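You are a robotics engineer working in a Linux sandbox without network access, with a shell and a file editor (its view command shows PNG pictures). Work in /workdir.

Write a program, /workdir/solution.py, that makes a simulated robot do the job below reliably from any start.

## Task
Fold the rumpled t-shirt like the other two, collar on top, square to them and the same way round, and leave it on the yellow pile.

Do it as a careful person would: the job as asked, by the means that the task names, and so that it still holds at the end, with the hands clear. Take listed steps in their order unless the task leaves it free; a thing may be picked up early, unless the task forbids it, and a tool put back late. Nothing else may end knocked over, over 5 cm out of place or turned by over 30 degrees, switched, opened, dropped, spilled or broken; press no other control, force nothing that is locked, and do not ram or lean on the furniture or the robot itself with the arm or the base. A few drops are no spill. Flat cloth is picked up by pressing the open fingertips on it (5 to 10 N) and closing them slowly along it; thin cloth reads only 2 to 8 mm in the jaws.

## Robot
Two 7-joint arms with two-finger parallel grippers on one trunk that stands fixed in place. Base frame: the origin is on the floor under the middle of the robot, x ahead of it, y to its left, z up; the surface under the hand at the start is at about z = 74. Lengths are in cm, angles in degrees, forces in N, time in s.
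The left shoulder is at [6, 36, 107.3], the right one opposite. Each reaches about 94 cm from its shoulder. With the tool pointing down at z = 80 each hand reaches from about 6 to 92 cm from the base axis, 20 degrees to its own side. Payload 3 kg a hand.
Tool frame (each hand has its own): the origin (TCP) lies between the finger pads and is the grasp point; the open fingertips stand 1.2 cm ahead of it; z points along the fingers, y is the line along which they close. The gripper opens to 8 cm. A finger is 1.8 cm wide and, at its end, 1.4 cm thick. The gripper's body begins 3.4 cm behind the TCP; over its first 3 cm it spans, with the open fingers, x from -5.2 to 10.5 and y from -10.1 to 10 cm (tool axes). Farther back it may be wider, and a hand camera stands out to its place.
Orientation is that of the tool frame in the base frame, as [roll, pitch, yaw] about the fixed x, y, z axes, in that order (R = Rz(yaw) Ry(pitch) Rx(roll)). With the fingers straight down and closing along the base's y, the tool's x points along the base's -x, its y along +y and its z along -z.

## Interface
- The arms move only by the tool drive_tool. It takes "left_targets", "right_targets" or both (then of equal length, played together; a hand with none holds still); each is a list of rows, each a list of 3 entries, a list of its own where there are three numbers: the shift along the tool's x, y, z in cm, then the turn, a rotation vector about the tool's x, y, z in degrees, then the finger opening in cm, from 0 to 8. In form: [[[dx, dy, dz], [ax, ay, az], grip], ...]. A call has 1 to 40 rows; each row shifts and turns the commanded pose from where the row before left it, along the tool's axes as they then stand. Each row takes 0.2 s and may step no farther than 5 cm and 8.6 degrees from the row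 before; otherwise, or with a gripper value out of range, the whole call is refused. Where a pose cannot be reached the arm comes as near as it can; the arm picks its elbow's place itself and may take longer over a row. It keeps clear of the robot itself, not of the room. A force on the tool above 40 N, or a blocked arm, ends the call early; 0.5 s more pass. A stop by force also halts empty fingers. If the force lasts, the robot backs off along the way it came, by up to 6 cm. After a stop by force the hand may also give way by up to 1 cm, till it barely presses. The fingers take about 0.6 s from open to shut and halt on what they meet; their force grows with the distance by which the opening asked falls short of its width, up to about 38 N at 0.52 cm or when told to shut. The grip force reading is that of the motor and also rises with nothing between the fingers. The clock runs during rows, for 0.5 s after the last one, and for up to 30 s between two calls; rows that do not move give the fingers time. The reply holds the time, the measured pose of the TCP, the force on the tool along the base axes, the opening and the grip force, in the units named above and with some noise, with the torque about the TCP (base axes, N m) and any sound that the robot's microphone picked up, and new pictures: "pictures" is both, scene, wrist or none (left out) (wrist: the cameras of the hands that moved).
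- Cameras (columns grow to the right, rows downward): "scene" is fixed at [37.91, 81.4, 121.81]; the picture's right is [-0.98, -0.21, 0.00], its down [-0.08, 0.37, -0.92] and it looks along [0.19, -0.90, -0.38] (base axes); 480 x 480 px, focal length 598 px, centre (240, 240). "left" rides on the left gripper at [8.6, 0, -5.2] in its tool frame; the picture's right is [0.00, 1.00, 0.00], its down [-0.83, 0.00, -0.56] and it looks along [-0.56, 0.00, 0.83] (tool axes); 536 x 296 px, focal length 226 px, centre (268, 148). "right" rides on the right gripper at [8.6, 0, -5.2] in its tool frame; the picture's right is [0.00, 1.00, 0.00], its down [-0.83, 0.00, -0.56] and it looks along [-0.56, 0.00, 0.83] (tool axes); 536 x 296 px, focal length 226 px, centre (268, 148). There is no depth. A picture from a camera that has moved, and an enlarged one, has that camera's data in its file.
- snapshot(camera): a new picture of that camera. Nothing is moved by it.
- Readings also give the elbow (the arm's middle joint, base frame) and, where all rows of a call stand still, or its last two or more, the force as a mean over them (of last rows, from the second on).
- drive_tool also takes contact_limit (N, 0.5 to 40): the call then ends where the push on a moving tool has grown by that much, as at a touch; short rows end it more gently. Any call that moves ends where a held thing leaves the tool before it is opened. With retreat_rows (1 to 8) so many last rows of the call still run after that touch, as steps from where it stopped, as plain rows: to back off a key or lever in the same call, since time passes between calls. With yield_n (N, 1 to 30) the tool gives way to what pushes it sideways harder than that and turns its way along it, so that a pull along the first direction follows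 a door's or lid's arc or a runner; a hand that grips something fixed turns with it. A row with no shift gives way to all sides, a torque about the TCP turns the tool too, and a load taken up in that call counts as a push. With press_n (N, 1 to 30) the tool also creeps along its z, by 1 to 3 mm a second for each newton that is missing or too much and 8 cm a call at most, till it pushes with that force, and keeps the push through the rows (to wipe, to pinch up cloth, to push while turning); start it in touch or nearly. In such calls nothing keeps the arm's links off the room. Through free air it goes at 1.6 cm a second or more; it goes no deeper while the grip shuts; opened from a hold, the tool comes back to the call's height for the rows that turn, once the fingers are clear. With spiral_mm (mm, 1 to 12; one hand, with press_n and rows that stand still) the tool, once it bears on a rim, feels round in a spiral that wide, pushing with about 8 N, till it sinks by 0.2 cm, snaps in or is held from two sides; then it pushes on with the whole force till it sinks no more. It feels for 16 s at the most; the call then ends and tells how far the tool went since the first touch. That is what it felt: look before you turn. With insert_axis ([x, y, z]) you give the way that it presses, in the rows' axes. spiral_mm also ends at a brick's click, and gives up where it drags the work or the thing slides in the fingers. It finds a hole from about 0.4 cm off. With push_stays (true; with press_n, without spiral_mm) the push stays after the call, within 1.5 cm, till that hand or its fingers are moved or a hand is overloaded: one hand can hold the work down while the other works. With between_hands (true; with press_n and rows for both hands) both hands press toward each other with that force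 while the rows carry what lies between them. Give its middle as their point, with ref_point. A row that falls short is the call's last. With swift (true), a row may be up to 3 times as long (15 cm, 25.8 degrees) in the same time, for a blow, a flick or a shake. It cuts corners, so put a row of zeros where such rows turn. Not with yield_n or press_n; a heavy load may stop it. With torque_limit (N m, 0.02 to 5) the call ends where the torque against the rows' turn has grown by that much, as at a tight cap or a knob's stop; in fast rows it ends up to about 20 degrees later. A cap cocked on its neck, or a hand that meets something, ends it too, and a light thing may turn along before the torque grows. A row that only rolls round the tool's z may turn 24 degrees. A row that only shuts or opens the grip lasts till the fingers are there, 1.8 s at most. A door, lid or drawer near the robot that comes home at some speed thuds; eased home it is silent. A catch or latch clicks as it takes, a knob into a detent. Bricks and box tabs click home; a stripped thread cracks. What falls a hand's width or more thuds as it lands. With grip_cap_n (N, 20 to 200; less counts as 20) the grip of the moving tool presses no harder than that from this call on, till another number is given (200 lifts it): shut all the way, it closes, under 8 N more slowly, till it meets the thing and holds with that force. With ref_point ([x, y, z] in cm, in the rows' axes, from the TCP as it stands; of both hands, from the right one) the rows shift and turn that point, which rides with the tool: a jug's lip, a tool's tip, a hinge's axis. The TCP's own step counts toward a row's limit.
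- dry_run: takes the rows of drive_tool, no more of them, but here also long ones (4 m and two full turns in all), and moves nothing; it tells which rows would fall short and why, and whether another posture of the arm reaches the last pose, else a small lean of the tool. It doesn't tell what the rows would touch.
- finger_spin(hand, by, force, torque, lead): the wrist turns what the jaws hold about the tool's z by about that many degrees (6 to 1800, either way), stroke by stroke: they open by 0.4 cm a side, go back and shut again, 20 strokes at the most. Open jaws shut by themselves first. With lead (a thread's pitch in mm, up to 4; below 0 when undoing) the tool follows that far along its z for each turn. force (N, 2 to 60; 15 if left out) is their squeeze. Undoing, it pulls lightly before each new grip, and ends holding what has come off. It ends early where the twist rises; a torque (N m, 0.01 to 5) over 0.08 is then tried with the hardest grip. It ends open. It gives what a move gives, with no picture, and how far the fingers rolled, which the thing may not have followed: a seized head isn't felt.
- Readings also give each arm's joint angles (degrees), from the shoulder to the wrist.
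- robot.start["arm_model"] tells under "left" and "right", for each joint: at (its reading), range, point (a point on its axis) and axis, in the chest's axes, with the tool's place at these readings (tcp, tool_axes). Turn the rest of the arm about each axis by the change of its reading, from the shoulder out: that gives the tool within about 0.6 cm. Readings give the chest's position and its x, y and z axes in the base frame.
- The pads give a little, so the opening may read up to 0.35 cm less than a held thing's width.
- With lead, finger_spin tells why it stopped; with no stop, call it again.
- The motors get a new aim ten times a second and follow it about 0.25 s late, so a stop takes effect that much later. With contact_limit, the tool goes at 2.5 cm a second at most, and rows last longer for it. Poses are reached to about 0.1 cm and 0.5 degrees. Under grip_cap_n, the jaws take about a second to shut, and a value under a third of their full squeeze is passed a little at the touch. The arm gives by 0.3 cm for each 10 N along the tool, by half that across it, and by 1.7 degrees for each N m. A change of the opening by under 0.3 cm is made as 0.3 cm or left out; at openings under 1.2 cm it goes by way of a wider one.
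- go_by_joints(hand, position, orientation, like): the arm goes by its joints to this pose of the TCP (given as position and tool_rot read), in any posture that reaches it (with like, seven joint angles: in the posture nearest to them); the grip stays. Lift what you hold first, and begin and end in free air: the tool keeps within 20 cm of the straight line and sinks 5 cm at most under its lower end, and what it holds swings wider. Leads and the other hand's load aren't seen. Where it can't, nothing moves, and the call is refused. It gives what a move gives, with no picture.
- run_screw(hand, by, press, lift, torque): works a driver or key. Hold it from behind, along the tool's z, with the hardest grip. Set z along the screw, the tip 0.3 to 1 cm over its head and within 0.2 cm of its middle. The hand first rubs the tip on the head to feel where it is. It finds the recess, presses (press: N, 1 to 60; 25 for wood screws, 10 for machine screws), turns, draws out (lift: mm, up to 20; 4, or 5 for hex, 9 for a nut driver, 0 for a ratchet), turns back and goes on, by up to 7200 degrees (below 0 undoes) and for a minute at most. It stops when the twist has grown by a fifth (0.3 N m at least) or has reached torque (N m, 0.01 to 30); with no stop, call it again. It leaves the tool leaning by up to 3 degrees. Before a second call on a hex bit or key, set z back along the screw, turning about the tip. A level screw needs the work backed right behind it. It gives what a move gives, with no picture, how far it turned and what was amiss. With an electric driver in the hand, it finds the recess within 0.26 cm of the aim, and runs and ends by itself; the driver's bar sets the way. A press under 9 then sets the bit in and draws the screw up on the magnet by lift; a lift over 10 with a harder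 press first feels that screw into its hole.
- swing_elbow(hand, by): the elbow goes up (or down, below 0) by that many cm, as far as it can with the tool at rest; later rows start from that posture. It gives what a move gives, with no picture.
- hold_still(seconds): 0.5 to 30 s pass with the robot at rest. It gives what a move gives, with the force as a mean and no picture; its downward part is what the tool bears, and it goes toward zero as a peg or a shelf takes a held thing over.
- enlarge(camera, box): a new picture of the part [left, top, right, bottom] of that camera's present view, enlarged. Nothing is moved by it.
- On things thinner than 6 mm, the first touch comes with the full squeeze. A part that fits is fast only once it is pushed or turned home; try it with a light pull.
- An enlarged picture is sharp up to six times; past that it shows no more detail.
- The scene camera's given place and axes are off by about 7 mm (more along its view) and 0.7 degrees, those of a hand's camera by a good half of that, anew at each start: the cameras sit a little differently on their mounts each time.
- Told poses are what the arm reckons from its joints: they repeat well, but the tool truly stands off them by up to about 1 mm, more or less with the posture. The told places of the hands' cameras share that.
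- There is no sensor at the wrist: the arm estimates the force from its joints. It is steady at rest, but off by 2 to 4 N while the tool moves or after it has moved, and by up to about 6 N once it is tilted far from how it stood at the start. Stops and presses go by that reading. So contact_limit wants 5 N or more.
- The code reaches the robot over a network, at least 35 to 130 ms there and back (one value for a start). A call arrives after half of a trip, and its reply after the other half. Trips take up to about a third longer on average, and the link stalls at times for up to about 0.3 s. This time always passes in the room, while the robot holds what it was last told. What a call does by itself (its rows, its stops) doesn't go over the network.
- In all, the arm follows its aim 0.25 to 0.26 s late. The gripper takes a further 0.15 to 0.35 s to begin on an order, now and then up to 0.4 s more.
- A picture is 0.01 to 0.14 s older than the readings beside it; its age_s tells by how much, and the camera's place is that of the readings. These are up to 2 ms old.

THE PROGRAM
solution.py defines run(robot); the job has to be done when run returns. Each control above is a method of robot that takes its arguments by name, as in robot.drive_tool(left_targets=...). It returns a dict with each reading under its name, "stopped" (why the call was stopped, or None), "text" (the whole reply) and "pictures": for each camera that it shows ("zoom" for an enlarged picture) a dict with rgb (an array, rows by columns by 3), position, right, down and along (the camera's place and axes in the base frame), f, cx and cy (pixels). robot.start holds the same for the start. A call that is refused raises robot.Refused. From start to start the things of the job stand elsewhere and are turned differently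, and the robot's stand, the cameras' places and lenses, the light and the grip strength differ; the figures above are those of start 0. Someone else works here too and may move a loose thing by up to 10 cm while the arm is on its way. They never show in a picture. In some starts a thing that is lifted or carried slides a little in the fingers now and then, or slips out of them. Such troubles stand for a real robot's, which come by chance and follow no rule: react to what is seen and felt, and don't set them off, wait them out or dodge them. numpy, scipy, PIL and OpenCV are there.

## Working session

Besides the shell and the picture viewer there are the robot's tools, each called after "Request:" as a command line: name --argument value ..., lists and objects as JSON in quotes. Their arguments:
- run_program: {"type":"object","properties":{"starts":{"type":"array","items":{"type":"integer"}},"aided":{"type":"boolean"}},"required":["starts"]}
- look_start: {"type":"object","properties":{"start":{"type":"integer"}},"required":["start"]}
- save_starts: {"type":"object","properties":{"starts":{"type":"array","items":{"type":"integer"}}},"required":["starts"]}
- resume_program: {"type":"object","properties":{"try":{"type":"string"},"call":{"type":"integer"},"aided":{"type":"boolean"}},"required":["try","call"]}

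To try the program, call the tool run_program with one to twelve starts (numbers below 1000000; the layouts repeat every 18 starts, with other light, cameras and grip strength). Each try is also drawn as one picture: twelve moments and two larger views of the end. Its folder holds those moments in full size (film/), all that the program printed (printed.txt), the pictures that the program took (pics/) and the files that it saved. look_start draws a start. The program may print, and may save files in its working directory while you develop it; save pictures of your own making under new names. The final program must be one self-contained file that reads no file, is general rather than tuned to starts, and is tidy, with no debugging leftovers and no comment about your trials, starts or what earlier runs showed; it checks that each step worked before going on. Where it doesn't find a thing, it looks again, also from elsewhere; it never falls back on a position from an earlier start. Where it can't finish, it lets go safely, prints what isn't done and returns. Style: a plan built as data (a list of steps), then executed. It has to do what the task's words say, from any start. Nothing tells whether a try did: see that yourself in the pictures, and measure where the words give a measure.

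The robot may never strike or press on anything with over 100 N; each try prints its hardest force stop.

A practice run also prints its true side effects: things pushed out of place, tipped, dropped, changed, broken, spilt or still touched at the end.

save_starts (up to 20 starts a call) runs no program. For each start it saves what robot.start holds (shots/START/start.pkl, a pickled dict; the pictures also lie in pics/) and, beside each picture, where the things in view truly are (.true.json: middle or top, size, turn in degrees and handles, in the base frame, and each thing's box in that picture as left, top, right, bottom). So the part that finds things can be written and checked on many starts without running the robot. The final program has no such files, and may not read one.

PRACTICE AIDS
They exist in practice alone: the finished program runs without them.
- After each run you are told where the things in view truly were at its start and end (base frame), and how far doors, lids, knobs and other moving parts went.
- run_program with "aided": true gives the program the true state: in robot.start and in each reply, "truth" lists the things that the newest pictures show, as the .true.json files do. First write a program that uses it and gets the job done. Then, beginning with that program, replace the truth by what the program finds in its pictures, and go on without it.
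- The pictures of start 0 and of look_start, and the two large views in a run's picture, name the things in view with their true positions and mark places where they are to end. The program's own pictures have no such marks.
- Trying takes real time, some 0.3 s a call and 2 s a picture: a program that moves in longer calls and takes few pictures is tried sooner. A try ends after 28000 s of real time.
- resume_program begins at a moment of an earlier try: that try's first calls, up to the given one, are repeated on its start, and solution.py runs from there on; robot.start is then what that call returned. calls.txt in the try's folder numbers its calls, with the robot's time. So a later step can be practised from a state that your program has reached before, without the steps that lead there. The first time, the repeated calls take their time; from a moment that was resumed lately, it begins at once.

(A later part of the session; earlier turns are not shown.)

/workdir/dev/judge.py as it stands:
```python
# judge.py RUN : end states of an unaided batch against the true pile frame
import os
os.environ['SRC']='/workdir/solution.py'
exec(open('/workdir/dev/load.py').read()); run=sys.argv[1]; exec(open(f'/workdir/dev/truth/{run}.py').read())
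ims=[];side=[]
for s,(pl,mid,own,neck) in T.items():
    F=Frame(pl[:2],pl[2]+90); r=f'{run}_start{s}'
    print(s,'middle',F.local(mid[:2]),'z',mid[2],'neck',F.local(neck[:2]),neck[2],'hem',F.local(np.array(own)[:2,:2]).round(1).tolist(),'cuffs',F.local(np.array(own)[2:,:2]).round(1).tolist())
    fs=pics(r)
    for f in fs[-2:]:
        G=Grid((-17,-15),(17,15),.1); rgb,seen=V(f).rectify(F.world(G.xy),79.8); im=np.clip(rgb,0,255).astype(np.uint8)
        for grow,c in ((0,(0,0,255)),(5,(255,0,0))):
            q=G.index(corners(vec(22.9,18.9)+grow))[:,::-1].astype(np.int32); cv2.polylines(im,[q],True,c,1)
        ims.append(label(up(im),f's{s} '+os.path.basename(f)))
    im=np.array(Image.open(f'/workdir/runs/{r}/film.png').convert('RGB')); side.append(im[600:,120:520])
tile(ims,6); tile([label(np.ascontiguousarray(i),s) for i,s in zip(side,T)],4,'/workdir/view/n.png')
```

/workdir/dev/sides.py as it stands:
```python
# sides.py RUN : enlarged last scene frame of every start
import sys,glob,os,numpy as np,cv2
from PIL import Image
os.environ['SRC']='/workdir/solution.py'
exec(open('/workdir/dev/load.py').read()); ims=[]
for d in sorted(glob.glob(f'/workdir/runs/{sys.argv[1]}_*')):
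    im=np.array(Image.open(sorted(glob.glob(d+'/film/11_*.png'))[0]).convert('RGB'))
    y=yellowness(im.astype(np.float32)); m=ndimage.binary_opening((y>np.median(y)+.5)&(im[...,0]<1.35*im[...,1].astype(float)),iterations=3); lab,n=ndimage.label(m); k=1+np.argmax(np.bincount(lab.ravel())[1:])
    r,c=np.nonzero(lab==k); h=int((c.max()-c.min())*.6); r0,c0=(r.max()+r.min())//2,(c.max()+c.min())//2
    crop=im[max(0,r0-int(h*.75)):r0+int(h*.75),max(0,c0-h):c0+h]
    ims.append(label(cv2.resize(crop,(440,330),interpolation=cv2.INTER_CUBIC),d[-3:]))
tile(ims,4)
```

```bash
cd /workdir && for L in 11 3; do (Q=1 timeout 100 python3 dev/mock.py $L 2>&1 | tail -n 4 | cut -c1-200) & done; wait; cp solution.py old/final_4.py; cp -r src old/src_v12; md5sum solution.py
```

```text
The shirt lies folded on the pile.
sim time 191
The shirt lies folded on the pile.
sim time 192
64f297f22a6b58e859caad0072826f5e  solution.py
```

Request:
run_program --starts '[238,239,240,241,242,243,245,248,249,251,252,255]' --aided false

```text
start 238: the program ran to its end; ended at 247 s after 139 calls; force stops 0; side effects: none; picture: runs/050_start238/film.png
truly, at the start (base frame, cm): yellow pile top [60.9, -35.6, 78.0], turned -63.0 degrees; yellow t-shirt middle [74.3, 27.3, 76.2], its own corners (two of the hem, then the upper outer ends) [[79.3, 29.7, 74.3], [73.9, 26.7, 74.2], [70.9, 33.5, 74.1], [78.9, 15.9, 74.1]], the middle of its top edge [69.8, 23.8, 74.2], 22% lying open; yellow pile middle [60.7, -36.2, 77.1], turned -62.0 degrees; folded yellow t-shirt middle [61.3, -35.7, 75.0], turned -64.0 degrees
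truly, at the end (base frame, cm): yellow pile top [60.9, -35.6, 78.0], turned -63.0 degrees; yellow t-shirt middle [58.3, -36.8, 79.7], its own corners (two of the hem, then the upper outer ends) [[62.8, -28.7, 78.5], [68.7, -36.1, 79.0], [59.6, -32.7, 80.8], [61.3, -34.2, 80.6]], the middle of its top edge [69.3, -32.1, 78.3], 28% lying open; yellow pile middle [60.7, -36.2, 77.1], turned -62.0 degrees; folded yellow t-shirt middle [61.3, -35.7, 75.0], turned -64.0 degrees
The shirt lies folded on the pile.

start 239: the program ran to its end; ended at 289 s after 177 calls; force stops 0; side effects: none; picture: runs/050_start239/film.png
truly, at the start (base frame, cm): yellow pile top [51.8, -33.4, 78.0], turned -86.0 degrees; yellow t-shirt middle [64.2, 20.5, 76.2], its own corners (two of the hem, then the upper outer ends) [[69.6, 21.8, 74.3], [63.7, 20.0, 74.2], [62.2, 27.2, 74.1], [66.4, 8.3, 74.2]], the middle of its top edge [59.0, 17.9, 74.2], 22% lying open; yellow pile middle [51.3, -33.9, 77.1], turned -85.0 degrees; folded yellow t-shirt middle [52.5, -33.1, 75.0], turned -87.0 degrees
truly, at the end (base frame, cm): yellow pile top [51.8, -33.4, 78.0], turned -86.0 degrees; yellow t-shirt middle [49.7, -35.0, 79.6], its own corners (two of the hem, then the upper outer ends) [[57.6, -28.2, 78.3], [59.8, -40.8, 78.5], [51.8, -32.6, 80.4], [54.5, -36.1, 80.1]], the middle of its top edge [61.0, -34.2, 78.3], 28% lying open; yellow pile middle [51.3, -33.9, 77.1], turned -84.0 degrees; folded yellow t-shirt middle [52.5, -33.1, 75.0], turned -87.0 degrees
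The shirt lies folded on the pile.

start 240: the program ran to its end; ended at 648 s after 374 calls; force stops 0; side effects: none; picture: runs/050_start240/film.png
truly, at the start (base frame, cm): yellow pile top [58.0, -18.0, 78.0], turned -107.0 degrees; yellow t-shirt middle [73.0, 36.1, 76.2], its own corners (two of the hem, then the upper outer ends) [[78.3, 37.9, 74.3], [72.5, 35.5, 74.2], [70.3, 42.5, 74.1], [76.3, 24.2, 74.1]], the middle of its top edge [68.1, 33.0, 74.2], 22% lying open; yellow pile middle [57.4, -18.3, 77.1], turned -106.0 degrees; folded yellow t-shirt middle [58.4, -18.2, 75.0], turned -109.0 degrees
truly, at the end (base frame, cm): yellow pile top [58.0, -18.0, 78.0], turned -107.0 degrees; yellow t-shirt middle [55.6, -17.5, 79.9], its own corners (two of the hem, then the upper outer ends) [[63.8, -16.1, 78.4], [61.1, -24.2, 78.7], [57.4, -19.2, 80.5], [62.4, -17.5, 80.5]], the middle of its top edge [66.1, -20.5, 78.3], 27% lying open; yellow pile middle [57.4, -18.3, 77.1], turned -106.0 degrees; folded yellow t-shirt middle [58.4, -18.2, 75.0], turned -109.0 degrees
Could not lay it flat, face down: the shirt offers no good hold.
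Could not lay it flat, face down: the shirt offers no good hold.
Could not lay it flat, face down: the shirt offers no good hold.
The shirt lies folded on the pile.

start 241: the program ran to its end; ended at 241 s after 139 calls; force stops 0; side effects: none; picture: runs/050_start241/film.png
truly, at the start (base frame, cm): yellow pile top [61.6, -19.3, 78.0], turned -67.0 degrees; yellow t-shirt middle [74.5, 48.4, 76.2], its own corners (two of the hem, then the upper outer ends) [[79.4, 51.0, 74.3], [74.1, 47.8, 74.2], [70.9, 54.5, 74.1], [79.4, 37.2, 74.1]], the middle of its top edge [70.0, 44.7, 74.2], 22% lying open; yellow pile middle [61.3, -19.9, 77.1], turned -66.0 degrees; folded yellow t-shirt middle [62.1, -19.3, 75.0], turned -69.0 degrees
truly, at the end (base frame, cm): yellow pile top [61.6, -19.3, 78.0], turned -67.0 degrees; yellow t-shirt middle [60.1, -20.4, 79.7], its own corners (two of the hem, then the upper outer ends) [[64.6, -12.8, 78.3], [68.3, -24.7, 78.6], [66.0, -18.6, 78.8], [66.0, -14.7, 79.6]], the middle of its top edge [71.8, -15.8, 78.3], 29% lying open; yellow pile middle [61.3, -19.9, 77.1], turned -66.0 degrees; folded yellow t-shirt middle [62.1, -19.3, 75.0], turned -69.0 degrees
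The shirt lies folded on the pile.

start 242: the program ran to its end; ended at 266 s after 153 calls; force stops 0; side effects: none; picture: runs/050_start242/film.png
truly, at the start (base frame, cm): yellow pile top [63.7, -21.2, 78.0], turned -82.0 degrees; yellow t-shirt middle [78.3, 34.7, 76.2], its own corners (two of the hem, then the upper outer ends) [[82.3, 38.6, 74.3], [78.1, 34.1, 74.2], [73.2, 39.6, 74.1], [86.2, 25.3, 74.2]], the middle of its top edge [75.1, 29.9, 74.2], 22% lying open; yellow pile middle [63.2, -21.7, 77.1], turned -80.0 degrees; folded yellow t-shirt middle [64.3, -20.5, 75.0], turned -83.0 degrees
truly, at the end (base frame, cm): yellow t-shirt middle [60.8, -22.1, 79.8], its own corners (two of the hem, then the upper outer ends) [[68.8, -15.4, 78.3], [69.3, -26.2, 78.5], [66.7, -25.6, 79.7], [64.9, -20.4, 81.0]], the middle of its top edge [72.5, -19.6, 78.3], 27% lying open; yellow pile middle [63.2, -21.7, 77.1], turned -80.0 degrees; folded yellow t-shirt middle [64.3, -20.5, 75.0], turned -83.0 degrees
The shirt lies folded on the pile.

start 243: the program ran to its end; ended at 278 s after 156 calls; force stops 0; side effects: none; picture: runs/050_start243/film.png
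truly, at the start (base frame, cm): yellow pile top [66.2, -30.8, 78.0], turned -87.0 degrees; yellow t-shirt middle [76.0, 33.2, 76.2], its own corners (two of the hem, then the upper outer ends) [[81.3, 34.8, 74.3], [75.5, 32.7, 74.2], [73.6, 39.8, 74.1], [78.7, 21.2, 74.2]], the middle of its top edge [70.9, 30.3, 74.2], 22% lying open; yellow pile middle [65.7, -31.3, 77.1], turned -85.0 degrees; folded yellow t-shirt middle [66.9, -30.6, 75.0], turned -88.0 degrees
truly, at the end (base frame, cm): yellow t-shirt middle [62.8, -31.3, 79.9], its own corners (two of the hem, then the upper outer ends) [[70.1, -25.6, 78.5], [68.9, -37.5, 79.5], [68.6, -30.9, 79.0], [67.0, -30.2, 81.1]], the middle of its top edge [75.4, -30.4, 78.3], 28% lying open; yellow pile middle [65.1, -31.2, 77.1], turned -87.0 degrees; folded yellow t-shirt middle [66.3, -31.4, 75.0], turned -89.0 degrees
The shirt lies folded on the pile.

start 245: the program ran to its end; ended at 248 s after 140 calls; force stops 0; side effects: none; picture: runs/050_start245/film.png
truly, at the start (base frame, cm): yellow pile top [67.1, -28.3, 78.0], turned -70.0 degrees; yellow t-shirt middle [81.7, 33.7, 76.2], its own corners (two of the hem, then the upper outer ends) [[86.7, 36.1, 74.3], [81.3, 33.1, 74.2], [78.3, 39.8, 74.1], [86.3, 22.2, 74.1]], the middle of its top edge [77.2, 30.0, 74.2], 22% lying open; yellow pile middle [66.8, -28.9, 77.1], turned -68.0 degrees; folded yellow t-shirt middle [67.6, -28.1, 75.0], turned -71.0 degrees
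truly, at the end (base frame, cm): yellow pile top [67.1, -28.3, 78.0], turned -70.0 degrees; yellow t-shirt middle [64.7, -28.9, 79.7], its own corners (two of the hem, then the upper outer ends) [[70.8, -20.2, 78.9], [72.9, -31.9, 78.8], [68.9, -26.9, 79.7], [69.5, -24.0, 80.0]], the middle of its top edge [75.7, -23.4, 78.3], 29% lying open; yellow pile middle [66.8, -28.9, 77.1], turned -68.0 degrees; folded yellow t-shirt middle [67.6, -28.1, 75.0], turned -71.0 degrees
The shirt lies folded on the pile.

start 248: the program ran to its end; ended at 428 s after 241 calls; force stops 0; side effects: none; picture: runs/050_start248/film.png
truly, at the start (base frame, cm): yellow pile top [48.3, -18.0, 78.0], turned -70.0 degrees; yellow t-shirt middle [64.1, 38.1, 76.2], its own corners (two of the hem, then the upper outer ends) [[68.9, 40.9, 74.3], [63.8, 37.5, 74.2], [60.2, 43.9, 74.1], [69.6, 27.1, 74.1]], the middle of its top edge [59.9, 34.2, 74.2], 22% lying open; yellow pile middle [48.0, -18.6, 77.1], turned -69.0 degrees; folded yellow t-shirt middle [48.8, -17.8, 75.0], turned -72.0 degrees
truly, at the end (base frame, cm): yellow pile top [48.3, -18.0, 78.0], turned -70.0 degrees; yellow t-shirt middle [46.1, -19.1, 79.8], its own corners (two of the hem, then the upper outer ends) [[53.3, -11.0, 78.9], [56.0, -21.2, 79.0], [47.5, -18.7, 80.2], [43.1, -18.5, 78.7]], the middle of its top edge [56.5, -14.3, 78.3], 27% lying open; yellow pile middle [48.0, -18.6, 77.1], turned -69.0 degrees; folded yellow t-shirt middle [48.8, -17.8, 75.0], turned -72.0 degrees
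Could not lay it flat, face down: the shirt offers no good hold.
The shirt lies folded on the pile.

start 249: the program ran to its end; ended at 285 s after 154 calls; force stops 0; side effects: none; picture: runs/050_start249/film.png
truly, at the start (base frame, cm): yellow pile top [66.1, -33.2, 78.0], turned -99.0 degrees; yellow t-shirt middle [81.4, 20.5, 76.2], its own corners (two of the hem, then the upper outer ends) [[86.7, 22.1, 74.3], [80.9, 20.0, 74.2], [78.9, 27.1, 74.1], [84.2, 8.5, 74.1]], the middle of its top edge [76.3, 17.6, 74.2], 22% lying open; yellow pile middle [65.5, -33.6, 77.1], turned -98.0 degrees; folded yellow t-shirt middle [66.5, -34.0, 75.0], turned -100.0 degrees
truly, at the end (base frame, cm): yellow pile top [65.7, -32.8, 78.0], turned -101.0 degrees; yellow t-shirt middle [63.4, -32.8, 79.9], its own corners (two of the hem, then the upper outer ends) [[69.3, -28.9, 78.7], [67.2, -39.4, 79.1], [68.5, -30.3, 80.5], [69.9, -33.4, 79.2]], the middle of its top edge [75.9, -35.2, 78.3], 30% lying open; yellow pile middle [65.1, -33.1, 77.1], turned -99.0 degrees; folded yellow t-shirt middle [65.9, -34.3, 75.0], turned -100.0 degrees
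The shirt lies folded on the pile.

start 251: the program ran to its end; ended at 313 s after 178 calls; force stops 0; side effects: none; picture: runs/050_start251/film.png
truly, at the start (base frame, cm): yellow pile top [67.6, -30.7, 78.0], turned -87.0 degrees; yellow t-shirt middle [76.8, 22.7, 76.2], its own corners (two of the hem, then the upper outer ends) [[82.1, 24.4, 74.3], [76.4, 22.1, 74.2], [74.3, 29.2, 74.1], [79.9, 10.7, 74.2]], the middle of its top edge [71.9, 19.7, 74.2], 22% lying open; yellow pile middle [67.2, -31.2, 77.1], turned -86.0 degrees; folded yellow t-shirt middle [68.4, -30.6, 75.0], turned -89.0 degrees
truly, at the end (base frame, cm): yellow pile top [67.1, -30.0, 78.0], turned -90.0 degrees; yellow t-shirt middle [64.7, -30.4, 79.8], its own corners (two of the hem, then the upper outer ends) [[70.5, -23.7, 79.2], [71.3, -37.5, 78.6], [69.7, -31.2, 78.3], [68.9, -30.3, 78.8]], the middle of its top edge [78.2, -28.8, 78.3], 32% lying open; yellow pile middle [66.6, -30.5, 77.1], turned -88.0 degrees; folded yellow t-shirt middle [67.7, -30.8, 75.0], turned -90.0 degrees
The shirt lies folded on the pile.

start 252: the program ran to its end; ended at 319 s after 191 calls; force stops 0; side effects: none; picture: runs/050_start252/film.png
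truly, at the start (base frame, cm): yellow pile top [52.2, -29.4, 78.0], turned -122.0 degrees; yellow t-shirt middle [70.3, 33.3, 76.2], its own corners (two of the hem, then the upper outer ends) [[75.0, 36.3, 74.3], [69.9, 32.7, 74.2], [66.2, 39.0, 74.1], [76.2, 22.5, 74.2]], the middle of its top edge [66.2, 29.2, 74.2], 22% lying open; yellow pile middle [51.5, -29.6, 77.1], turned -121.0 degrees; folded yellow t-shirt middle [52.4, -29.3, 75.0], turned -123.0 degrees
truly, at the end (base frame, cm): yellow pile top [52.2, -29.4, 78.0], turned -122.0 degrees; yellow t-shirt middle [49.6, -28.6, 79.7], its own corners (two of the hem, then the upper outer ends) [[60.9, -30.4, 78.4], [51.9, -37.8, 78.6], [54.3, -31.6, 79.2], [47.9, -32.9, 79.1]], the middle of its top edge [60.6, -33.6, 78.3], 27% lying open; yellow pile middle [51.5, -29.6, 77.1], turned -121.0 degrees; folded yellow t-shirt middle [52.4, -29.3, 75.0], turned -123.0 degrees
The shirt lies folded on the pile.

start 255: the program ran to its end; ended at 987 s after 589 calls; force stops 0; side effects: none; picture: runs/050_start255/film.png
truly, at the start (base frame, cm): yellow pile top [57.1, -65.8, 78.0], turned -65.0 degrees; yellow t-shirt middle [67.7, -5.4, 76.2], its own corners (two of the hem, then the upper outer ends) [[72.1, -2.0, 74.3], [67.4, -6.1, 74.2], [63.2, -0.1, 74.1], [74.5, -15.7, 74.1]], the middle of its top edge [64.0, -9.8, 74.2], 22% lying open; yellow pile middle [56.9, -66.5, 77.1], turned -63.0 degrees; folded yellow t-shirt middle [57.5, -66.0, 75.0], turned -66.0 degrees
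truly, at the end (base frame, cm): yellow t-shirt middle [54.4, -66.8, 79.9], its own corners (two of the hem, then the upper outer ends) [[60.8, -61.5, 78.5], [64.2, -67.2, 78.3], [59.8, -63.9, 80.8], [59.4, -64.4, 80.6]], the middle of its top edge [65.2, -61.7, 78.3], 26% lying open; yellow pile middle [56.5, -66.2, 77.1], turned -66.0 degrees; folded yellow t-shirt middle [57.3, -66.4, 75.0], turned -67.0 degrees
Could not lay it flat, face down: the shirt offers no good hold.
Could not lay it flat, face down: the shirt offers no good hold.
Could not lay it flat, face down: the shirt offers no good hold.
Could not lay it flat, face down: the shirt offers no good hold.
Could not check the size: a move did not arrive: out of reach.
Could not check the size: a move did not arrive: out of reach.
Could not check the size: a move did not arrive: out of reach.
Could not find the shirt and the pile: a move did not arrive: out of reach.
Could not find the shirt and the pile: a move did not arrive: out of reach.
Could not find the shirt and the pile: a move did not arrive: out of reach.
Could not find the shirt and the pile: a move did not arrive: out of reach.
Could not have the pile in its place: the pile is not back in its place.
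The shirt lies folded on the pile.
```

```bash
cd /workdir && cat > dev/truth/050.py <<'EOF'
T={
238:((60.7,-36.2,-62),(58.3,-36.8,79.7),[[62.8,-28.7,78.5],[68.7,-36.1,79.0],[59.6,-32.7,80.8],[61.3,-34.2,80.6]],(69.3,-32.1,78.3)),
239:((51.3,-33.9,-84),(49.7,-35.0,79.6),[[57.6,-28.2,78.3],[59.8,-40.8,78.5],[51.8,-32.6,80.4],[54.5,-36.1,80.1]],(61.0,-34.2,78.3)),
240:((57.4,-18.3,-106),(55.6,-17.5,79.9),[[63.8,-16.1,78.4],[61.1,-24.2,78.7],[57.4,-19.2,80.5],[62.4,-17.5,80.5]],(66.1,-20.5,78.3)),
241:((61.3,-19.9,-66),(60.1,-20.4,79.7),[[64.6,-12.8,78.3],[68.3,-24.7,78.6],[66.0,-18.6,78.8],[66.0,-14.7,79.6]],(71.8,-15.8,78.3)),
242:((63.2,-21.7,-80),(60.8,-22.1,79.8),[[68.8,-15.4,78.3],[69.3,-26.2,78.5],[66.7,-25.6,79.7],[64.9,-20.4,81.0]],(72.5,-19.6,78.3)),
243:((65.1,-31.2,-87),(62.8,-31.3,79.9),[[70.1,-25.6,78.5],[68.9,-37.5,79.5],[68.6,-30.9,79.0],[67.0,-30.2,81.1]],(75.4,-30.4,78.3)),
245:((66.8,-28.9,-68),(64.7,-28.9,79.7),[[70.8,-20.2,78.9],[72.9,-31.9,78.8],[68.9,-26.9,79.7],[69.5,-24.0,80.0]],(75.7,-23.4,78.3)),
248:((48.0,-18.6,-69),(46.1,-19.1,79.8),[[53.3,-11.0,78.9],[56.0,-21.2,79.0],[47.5,-18.7,80.2],[43.1,-18.5,78.7]],(56.5,-14.3,78.3)),
249:((65.1,-33.1,-99),(63.4,-32.8,79.9),[[69.3,-28.9,78.7],[67.2,-39.4,79.1],[68.5,-30.3,80.5],[69.9,-33.4,79.2]],(75.9,-35.2,78.3)),
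251:((66.6,-30.5,-88),(64.7,-30.4,79.8),[[70.5,-23.7,79.2],[71.3,-37.5,78.6],[69.7,-31.2,78.3],[68.9,-30.3,78.8]],(78.2,-28.8,78.3)),
252:((51.5,-29.6,-121),(49.6,-28.6,79.7),[[60.9,-30.4,78.4],[51.9,-37.8,78.6],[54.3,-31.6,79.2],[47.9,-32.9,79.1]],(60.6,-33.6,78.3)),
255:((56.5,-66.2,-66),(54.4,-66.8,79.9),[[60.8,-61.5,78.5],[64.2,-67.2,78.3],[59.8,-63.9,80.8],[59.4,-64.4,80.6]],(65.2,-61.7,78.3)),
}
EOF
python3 dev/judge.py 050; cp view/m.png view/a.png; python3 dev/sides.py 050; cp view/m.png view/b.png; python3 dev/rej.py 050 2>&1 | tail -14
```

```text
238 middle [-2.4  0.6] z 79.7 neck [ 9.5 -0.4] 78.3 hem [[5.4, 5.6], [7.1, -3.7]] cuffs [[0.7, 3.6], [1.5, 1.5]]
239 middle [-1.7 -0.9] z 79.6 neck [ 9.6 -1.3] 78.3 hem [[6.9, 5.0], [7.7, -7.8]] cuffs [[0.6, 1.2], [3.0, -2.5]]
240 middle [-2.   0.3] z 79.9 neck [9.  0.3] 78.3 hem [[5.5, 3.9], [5.2, -4.7]] cuffs [[0.2, -0.9], [4.6, 2.1]]
241 middle [-1.3  0. ] z 79.7 neck [11.3 -0.5] 78.3 hem [[5.9, 5.1], [4.4, -7.2]] cuffs [[4.8, -0.7], [6.4, 2.8]]
242 middle [-2.4  0. ] z 79.8 neck [9.5 0.5] 78.3 hem [[6.6, 5.2], [5.2, -5.5]] cuffs [[2.8, -4.4], [1.9, 1.0]]
243 middle [-2.3  0. ] z 79.9 neck [10.3  0.3] 78.3 hem [[5.3, 5.3], [3.5, -6.5]] cuffs [[3.5, 0.1], [1.9, 0.9]]
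245 middle [-1.9  0.8] z 79.7 neck [10.3  1.8] 78.3 hem [[7.0, 6.6], [4.5, -5.1]] cuffs [[2.7, 1.1], [4.3, 3.5]]
248 middle [-2.   0.2] z 79.8 neck [9.5 1. ] 78.3 hem [[7.7, 5.2], [6.5, -5.3]] cuffs [[-0.5, 0.1], [-4.5, 1.8]]
249 middle [-1.7  0. ] z 79.9 neck [11.  -0.4] 78.3 hem [[3.5, 4.8], [3.1, -5.9]] cuffs [[2.9, 3.3], [4.8, 0.5]]
251 middle [-1.9  0.2] z 79.8 neck [11.7  1.3] 78.3 hem [[4.1, 6.7], [4.5, -7.2]] cuffs [[3.1, -0.8], [2.3, 0.1]]
252 middle [-2.1 -0.1] z 79.7 neck [9.9 1.3] 78.3 hem [[8.5, 4.2], [4.6, -6.8]] cuffs [[3.4, -0.3], [-1.4, -4.7]]
255 middle [-2.2  0.3] z 79.9 neck [9.8 0.6] 78.3 hem [[5.8, 2.5], [6.6, -4.0]] cuffs [[4.0, 0.8], [3.4, 0.5]]
238 233.1 [22.4 18.8]  | max 0.8 med 0.6 stick 0.3 rear 0.9 | max 0.4 med -0.1 stick 0.4 rear 0.7 collar [-0.6 -0.8] top 7.25
239 271.9 [22.2 18.4]  | max 0.2 med 0.0 stick 0.1 rear 0.3 | max 2.1 med 1.5 stick 0.5 rear 0.3 collar [ 0.3 -1.2] top 7.25
240 627.3 [22.2 18.3]  | max 0.5 med 0.3 stick 0.2 rear 1.5 | max 0.3 med -0.1 stick 0.4 rear 1.3 collar [1.1 0.6] top 7.0
241 228.5 [21.9 18.4]  | max 0.6 med 0.6 stick 0.1 rear 0.6 | max 0.4 med 0.1 stick 0.3 rear 1.1 collar [ 1.1 -0.5] top 6.75
242 252.6 [22.2 18.3]  | max 0.4 med 0.3 stick 0.1 rear 1.0 | max 0.0 med -0.2 stick 0.2 rear 1.1 collar [-0.4  0.5] top 7.0
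243 246.2 [21.6 17.8]  | max 0.4 med 0.1 stick 0.4 rear 0.9 | max 0.9 med 0.3 stick 0.7 rear 0.9 collar [-0.1  0.2] top 6.5
245 235.2 [21.9 18.4]  | max 2.0 med 1.1 stick 0.9 rear 0.8 | max 0.6 med -0.4 stick 0.9 rear 1.2 collar [0.3 1.5] top 7.0
248 413.6 [22.3 18.6]  | max 0.5 med 0.4 stick 0.1 rear 0.8 | max 0.5 med -0.0 stick 0.5 rear 0.8 collar [0.  0.9] top 7.25
249 245.9 [20.4 18.3]  | max 0.9 med 0.6 stick 0.3 rear 0.8 | max 1.0 med 0.3 stick 0.7 rear 0.7 collar [ 0.3 -1.1] top 7.0
251 279.0 [20.5 18.6]  | max 1.0 med 0.6 stick 0.4 rear 1.0 | max 1.1 med 0.5 stick 0.6 rear 1.0 collar [0.5 1.1] top 7.75
252 307.5 [21.9 18.2]  | max 0.4 med -0.6 stick 1.0 rear 0.5 | max 1.6 med 0.6 stick 1.0 rear 0.8 collar [-0.1  0.6] top 6.25
255 940.7 [21.8 18. ]  | max 1.1 med 0.4 stick 0.7 rear 0.5 | max -0.2 med -0.9 stick 0.7 rear 0.5 collar [0. 0.] top 6.75
```

View /workdir/view/a.png

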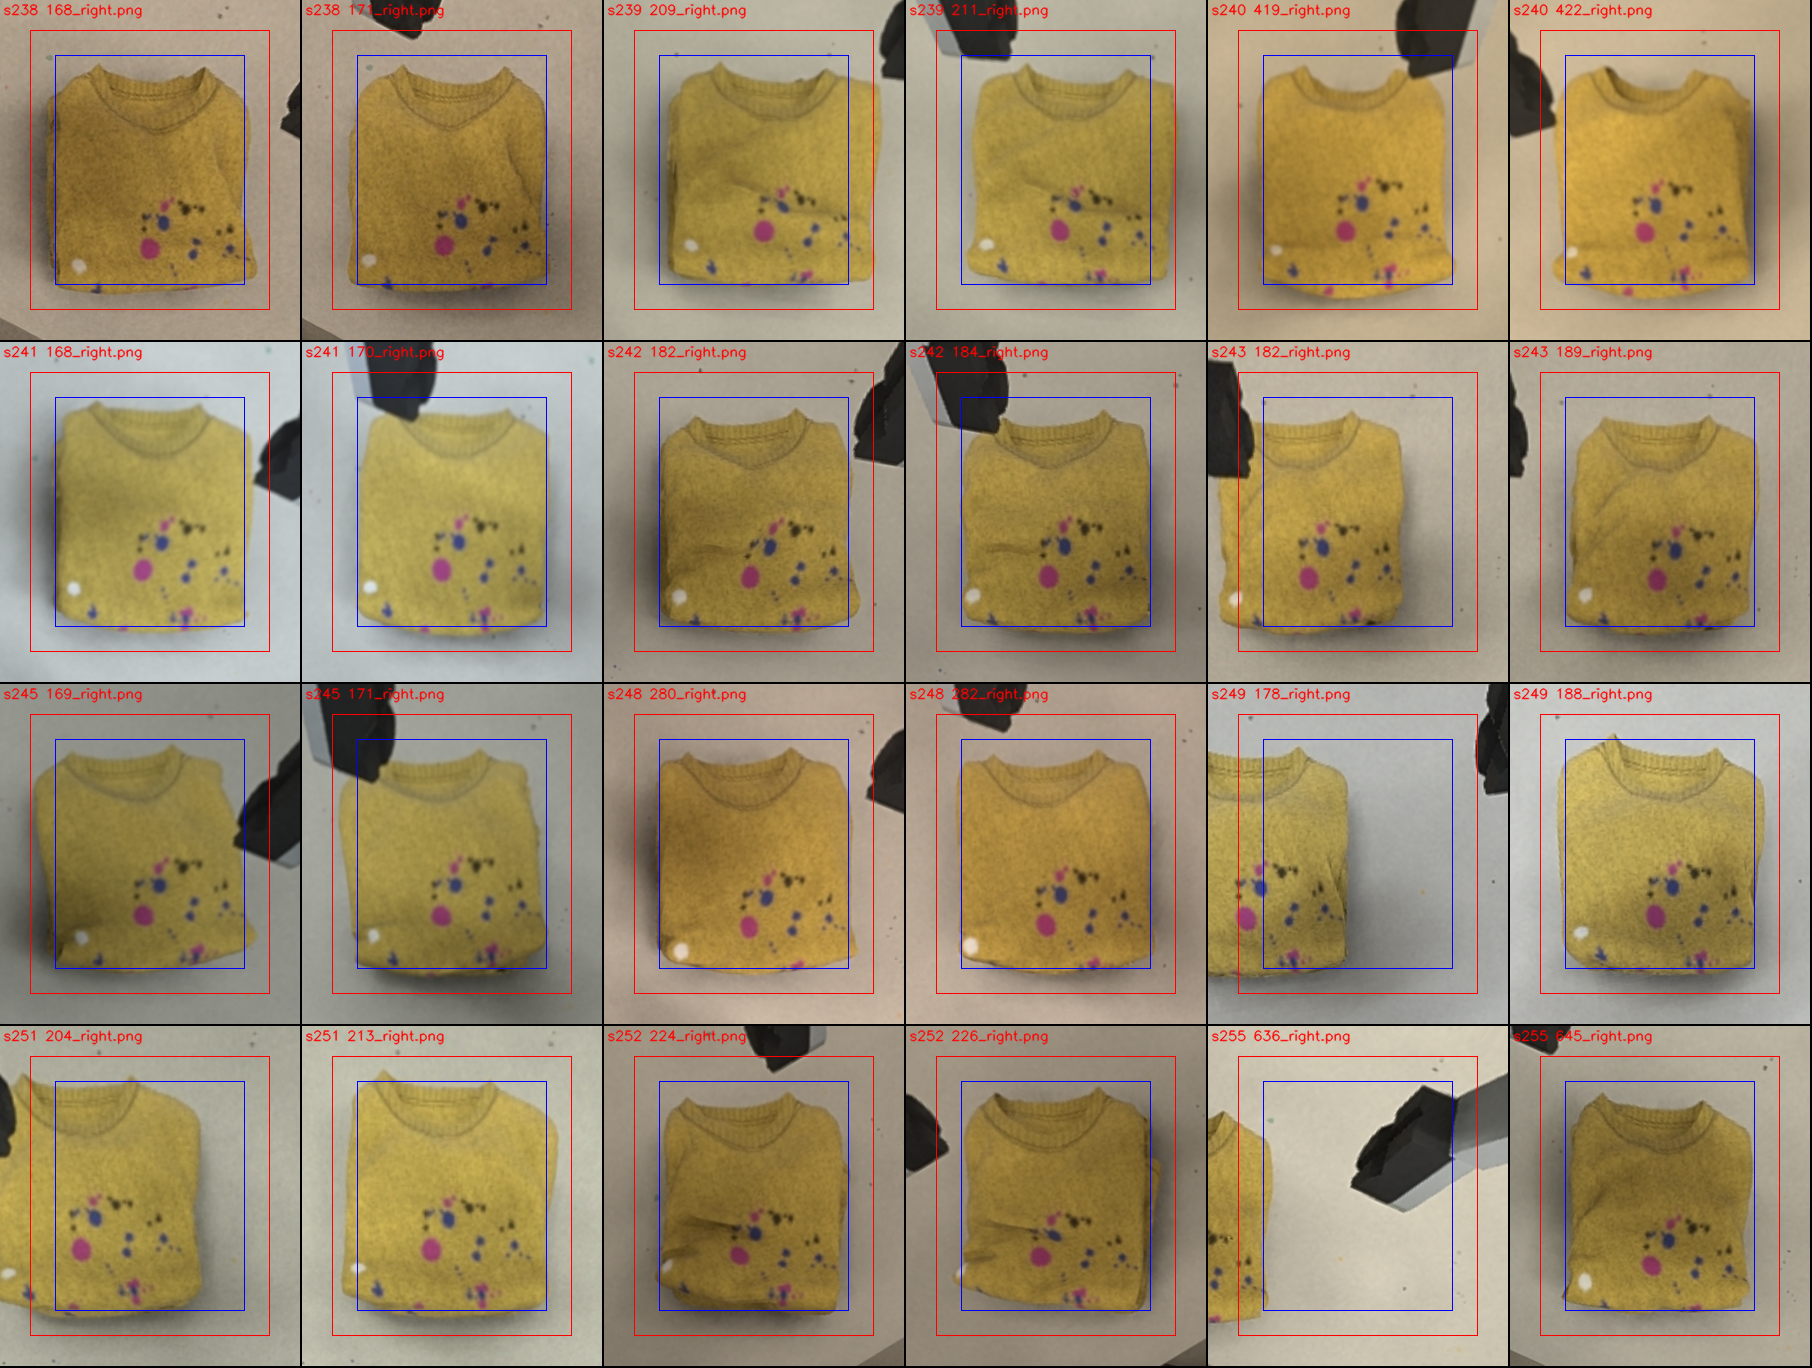

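View /workdir/view/b.png

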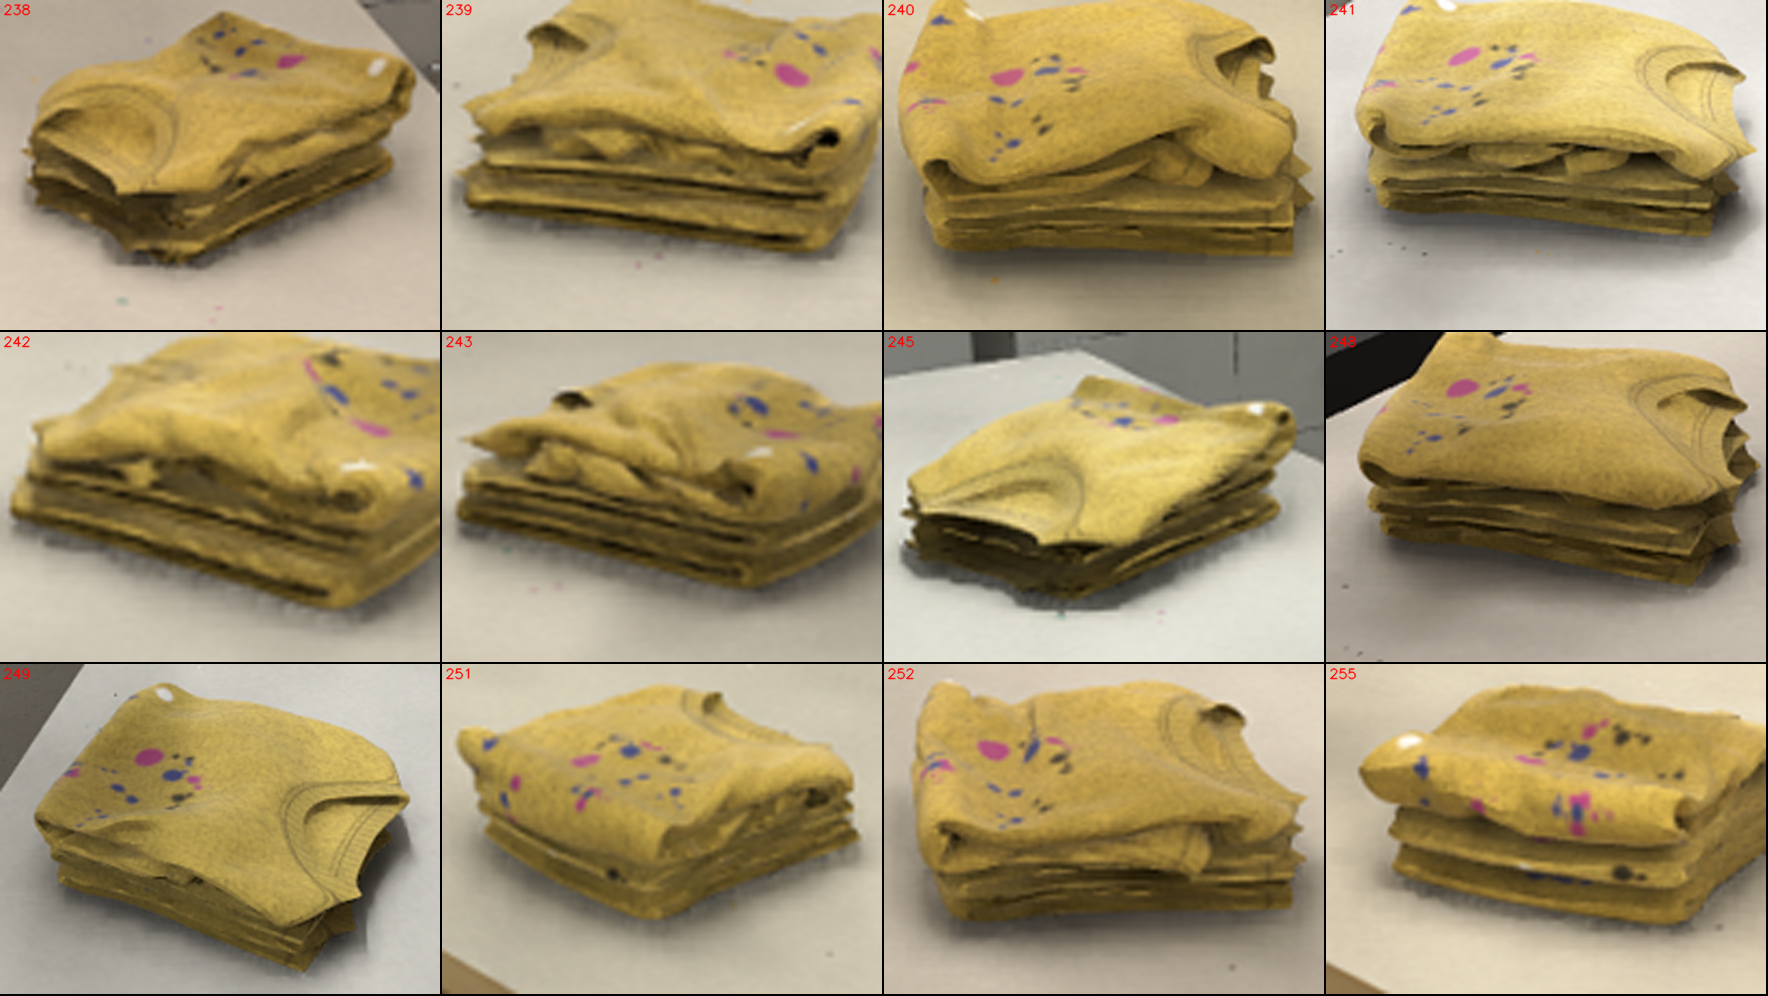

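```bash
cd /workdir && OMP_NUM_THREADS=1 python3 dev/ready.py 050_ 2>&1 | cut -c1-130; md5sum solution.py old/final_4.py runs/050_start255/solution.py; grep -n -i "start [0-9]\|trial\|debug\|truth\|\.pkl\|open(" solution.py; grep -c print solution.py
```

```text
050_start238 L4 near 40.4 bench [83.4  0.5] pile [22.4 18.9]
    118.3 OK  org [84.1 -1.6] ang  -3.6 d  2.2 flat 1 tips  9.7 u [43.3 44. ] nape   2.6 short -0.07
    151.8 rej org [84.1 -0.8] ang   6.7 d  1.4 flat 0 tips 10.0 u [43.5 42.3] nape   2.8 short -0.17
050_start239 L5 near 25.2 bench [72.2  3.4] pile [22.1 18.4]
    153.3 OK  org [71.   2.3] ang  -5.0 d  1.7 flat 1 tips 10.1 u [42.5 43.3] nape   4.7 short -7.97
    186.2 rej org [71.1  1.5] ang  -6.7 d  2.3 flat 0 tips 10.3 u [42.5 43.4] nape   5.0 short -8.35
050_start240 L6 near 30.4 bench [73.4 14.8] pile [22.2 18.4]
    483.8 rej org [72.6 14.9] ang   3.2 d  0.8 flat 0 tips 10.3 u [42.2 41.4] nape   1.0 short -0.37
    506.9 OK  org [73.5 13.3] ang  -1.9 d  1.5 flat 1 tips 10.3 u [42.5 42.5] nape   1.9 short -0.28
050_start241 L7 near 35.2 bench [77.2 12.5] pile [21.8 18.3]
    113.5 OK  org [77.1 14.4] ang   1.7 d  1.9 flat 1 tips 10.2 u [43.6 43.4] nape   0.7 short -0.06
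050_start242 L8 near 40.0 bench [79.  10.9] pile [22.2 18.4]
    133.6 OK  org [78.  10.8] ang   2.2 d  1.0 flat 1 tips  0.5 u [41.9 41.9] nape  -3.2 short -0.22
050_start243 L9 near 40.4 bench [81.4  3.9] pile [21.6 17.9]
    111.8 OK  org [81.1  3.5] ang   1.3 d  0.5 flat 1 tips  9.9 u [42.9 43. ] nape  -0.5 short -0.01
050_start245 L11 near 45.2 bench [83.2  4.2] pile [21.9 18.4]
    106.5 OK  org [82.9  4.4] ang  -2.3 d  0.4 flat 1 tips 18.3 u [40.6 39.8] nape  -3.5 short -0.08
050_start248 L14 near 24.8 bench [71.8 15.9] pile [22.3 18.6]
    295.3 OK  org [70.3 16. ] ang   0.6 d  1.5 flat 1 tips 10.1 u [43.8 43.1] nape   4.3 short -1.28
    328.3 rej org [70.9 15.3] ang   2.0 d  1.1 flat 0 tips 10.3 u [44.3 43.5] nape   5.0 short -1.25
050_start249 L15 near 45.2 bench [83.2  4. ] pile [22.4 18.4]
    112.6 OK  org [83.8  5.1] ang  -1.1 d  1.2 flat 1 tips 16.1 u [40.9 40. ] nape  -2.6 short -0.28
050_start251 L17 near 45.2 bench [83.2  4. ] pile [22.5 18.5]
    140.1 OK  org [82.6  3.2] ang   1.2 d  1.0 flat 1 tips 15.2 u [41.1 39.3] nape  -3.8 short -0.12
050_start252 L0 near 30.4 bench [74.4 12.9] pile [21.8 18.2]
    129.8 rej org [75.9 10.9] ang  -4.1 d  2.6 flat 0 tips  9.8 u [41.7 42.1] nape   4.4 short -0.04
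    152.1 rej org [75.1 14.8] ang   1.7 d  2.0 flat 0 tips 10.4 u [41.3 40.8] nape   3.5 short -0.02
    193.6 OK  org [75.1 12.5] ang   3.1 d  0.8 flat 1 tips 10.4 u [43.3 43.3] nape   3.5 short -0.25
050_start255 L3 near 36.0 bench [ 75.  -15.9] pile [21.8 18.2]
    506.8 OK  org [ 76.5 -13.8] ang   2.3 d  2.6 flat 1 tips  8.5 u [43.3 43. ] nape  -0.6 short -0.01
    808.2 OK  org [ 74.5 -15. ] ang   0.2 d  1.0 flat 1 tips  9.0 u [41.7 42.1] nape  -2.7 short -0.30
64f297f22a6b58e859caad0072826f5e  solution.py
64f297f22a6b58e859caad0072826f5e  old/final_4.py
64f297f22a6b58e859caad0072826f5e  runs/050_start255/solution.py
5
```

View /workdir/view/n.png

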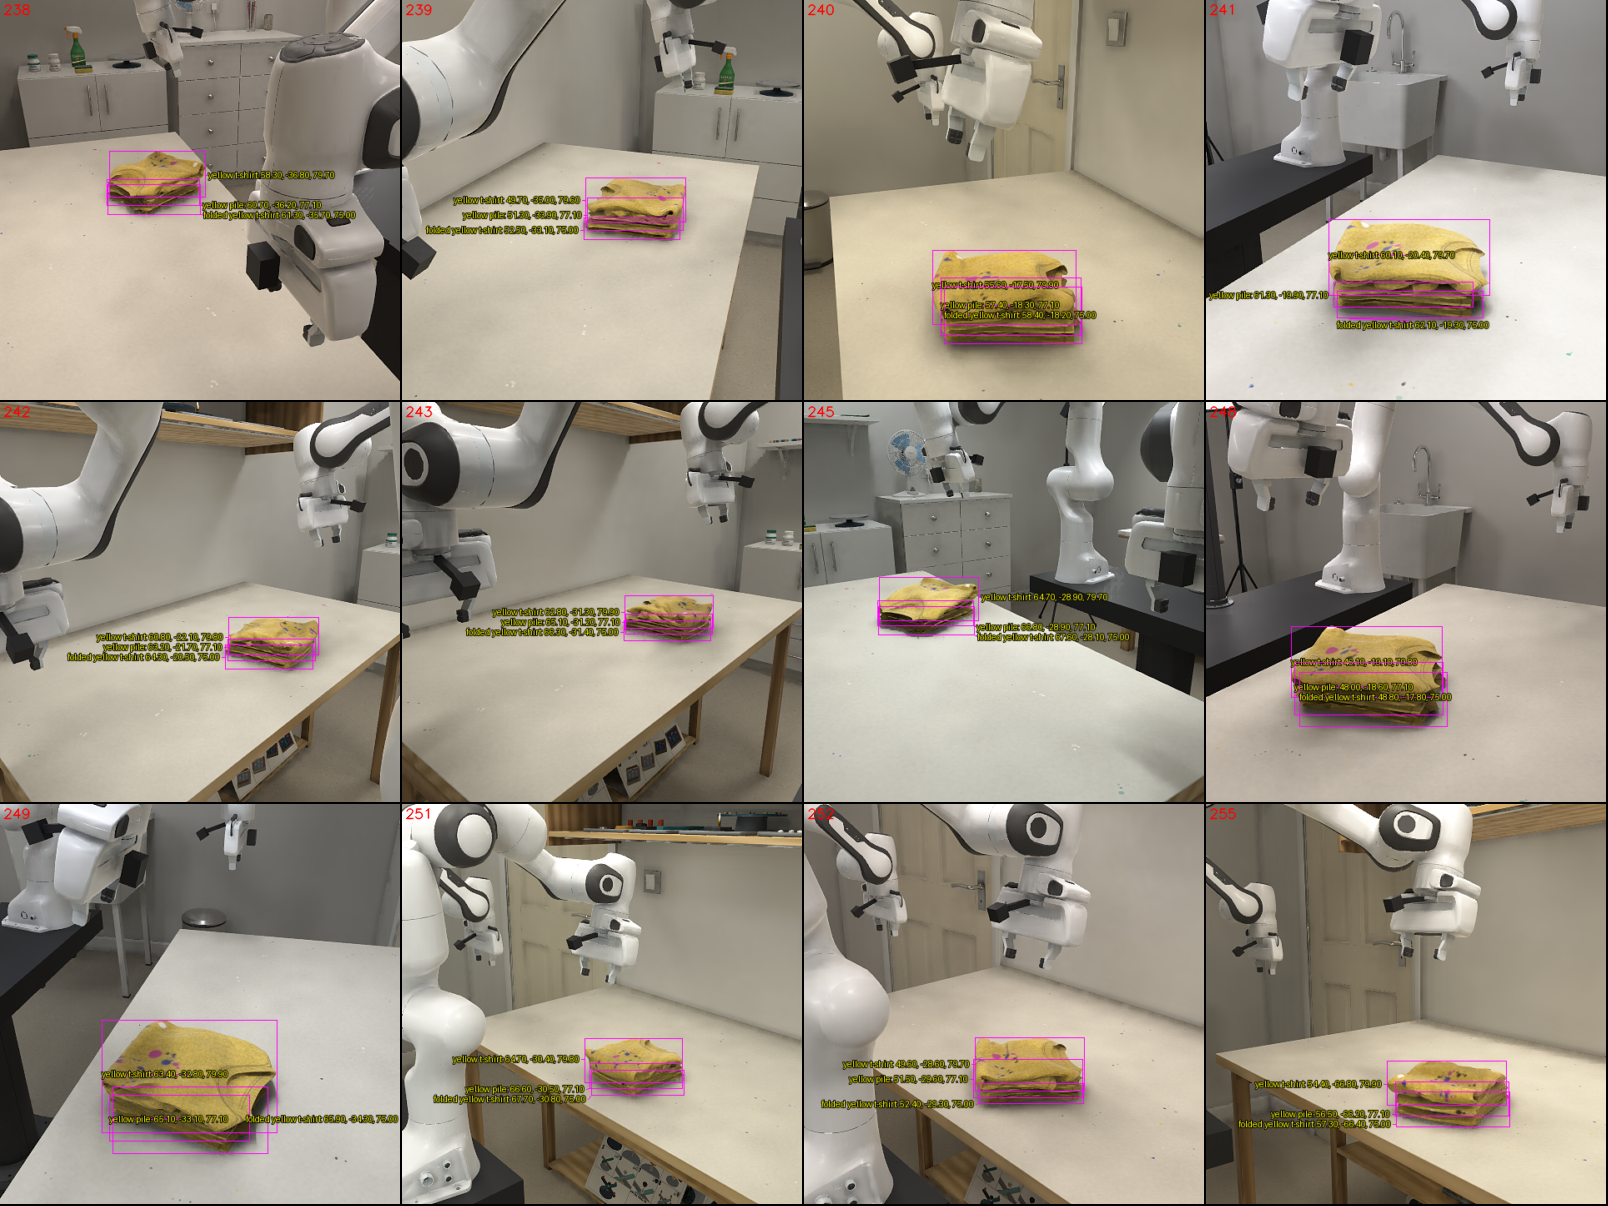

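View /workdir/runs/050_start255/film.png

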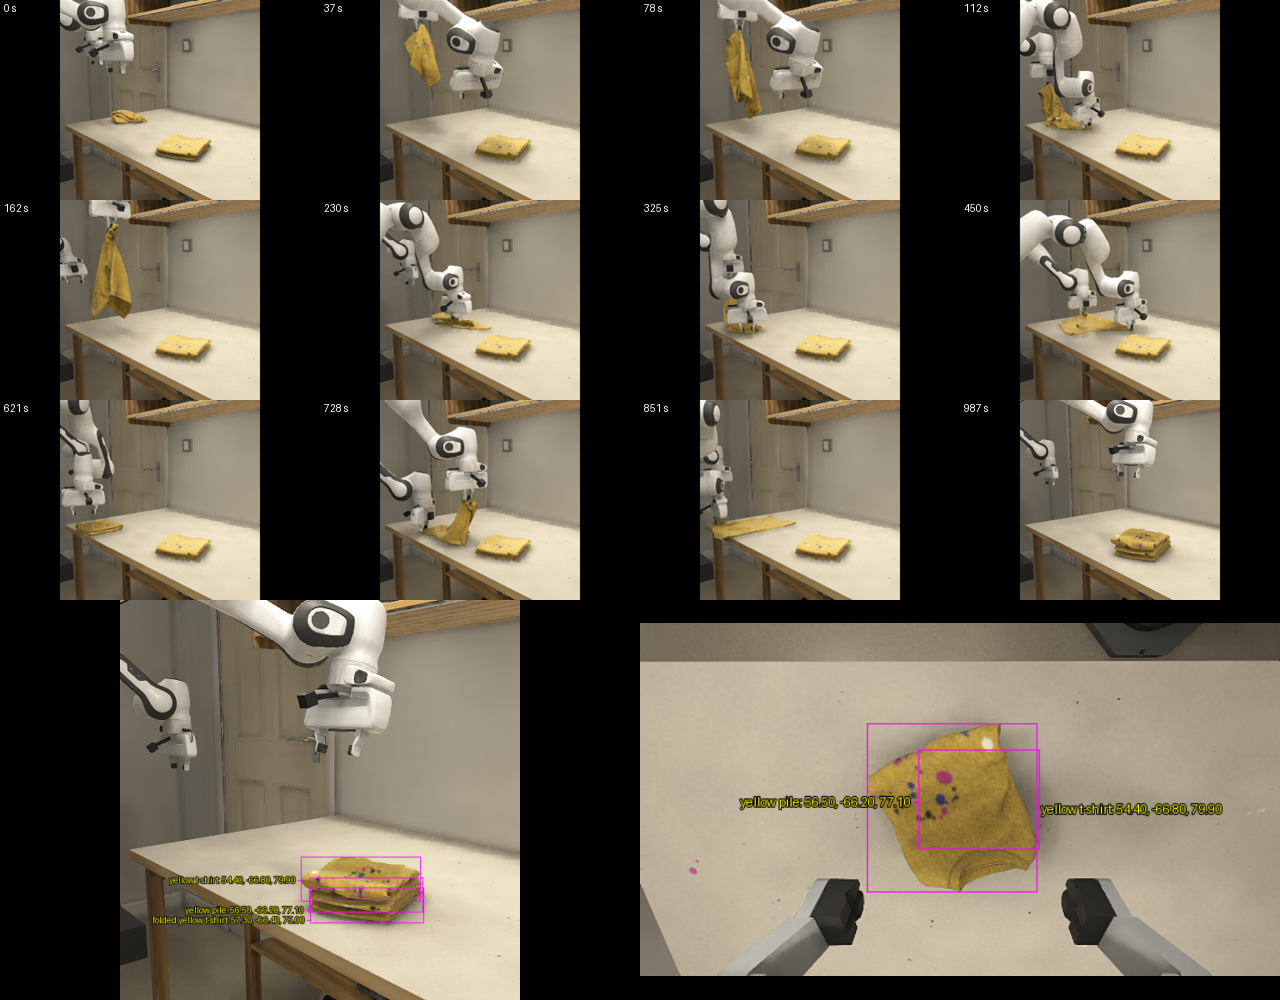

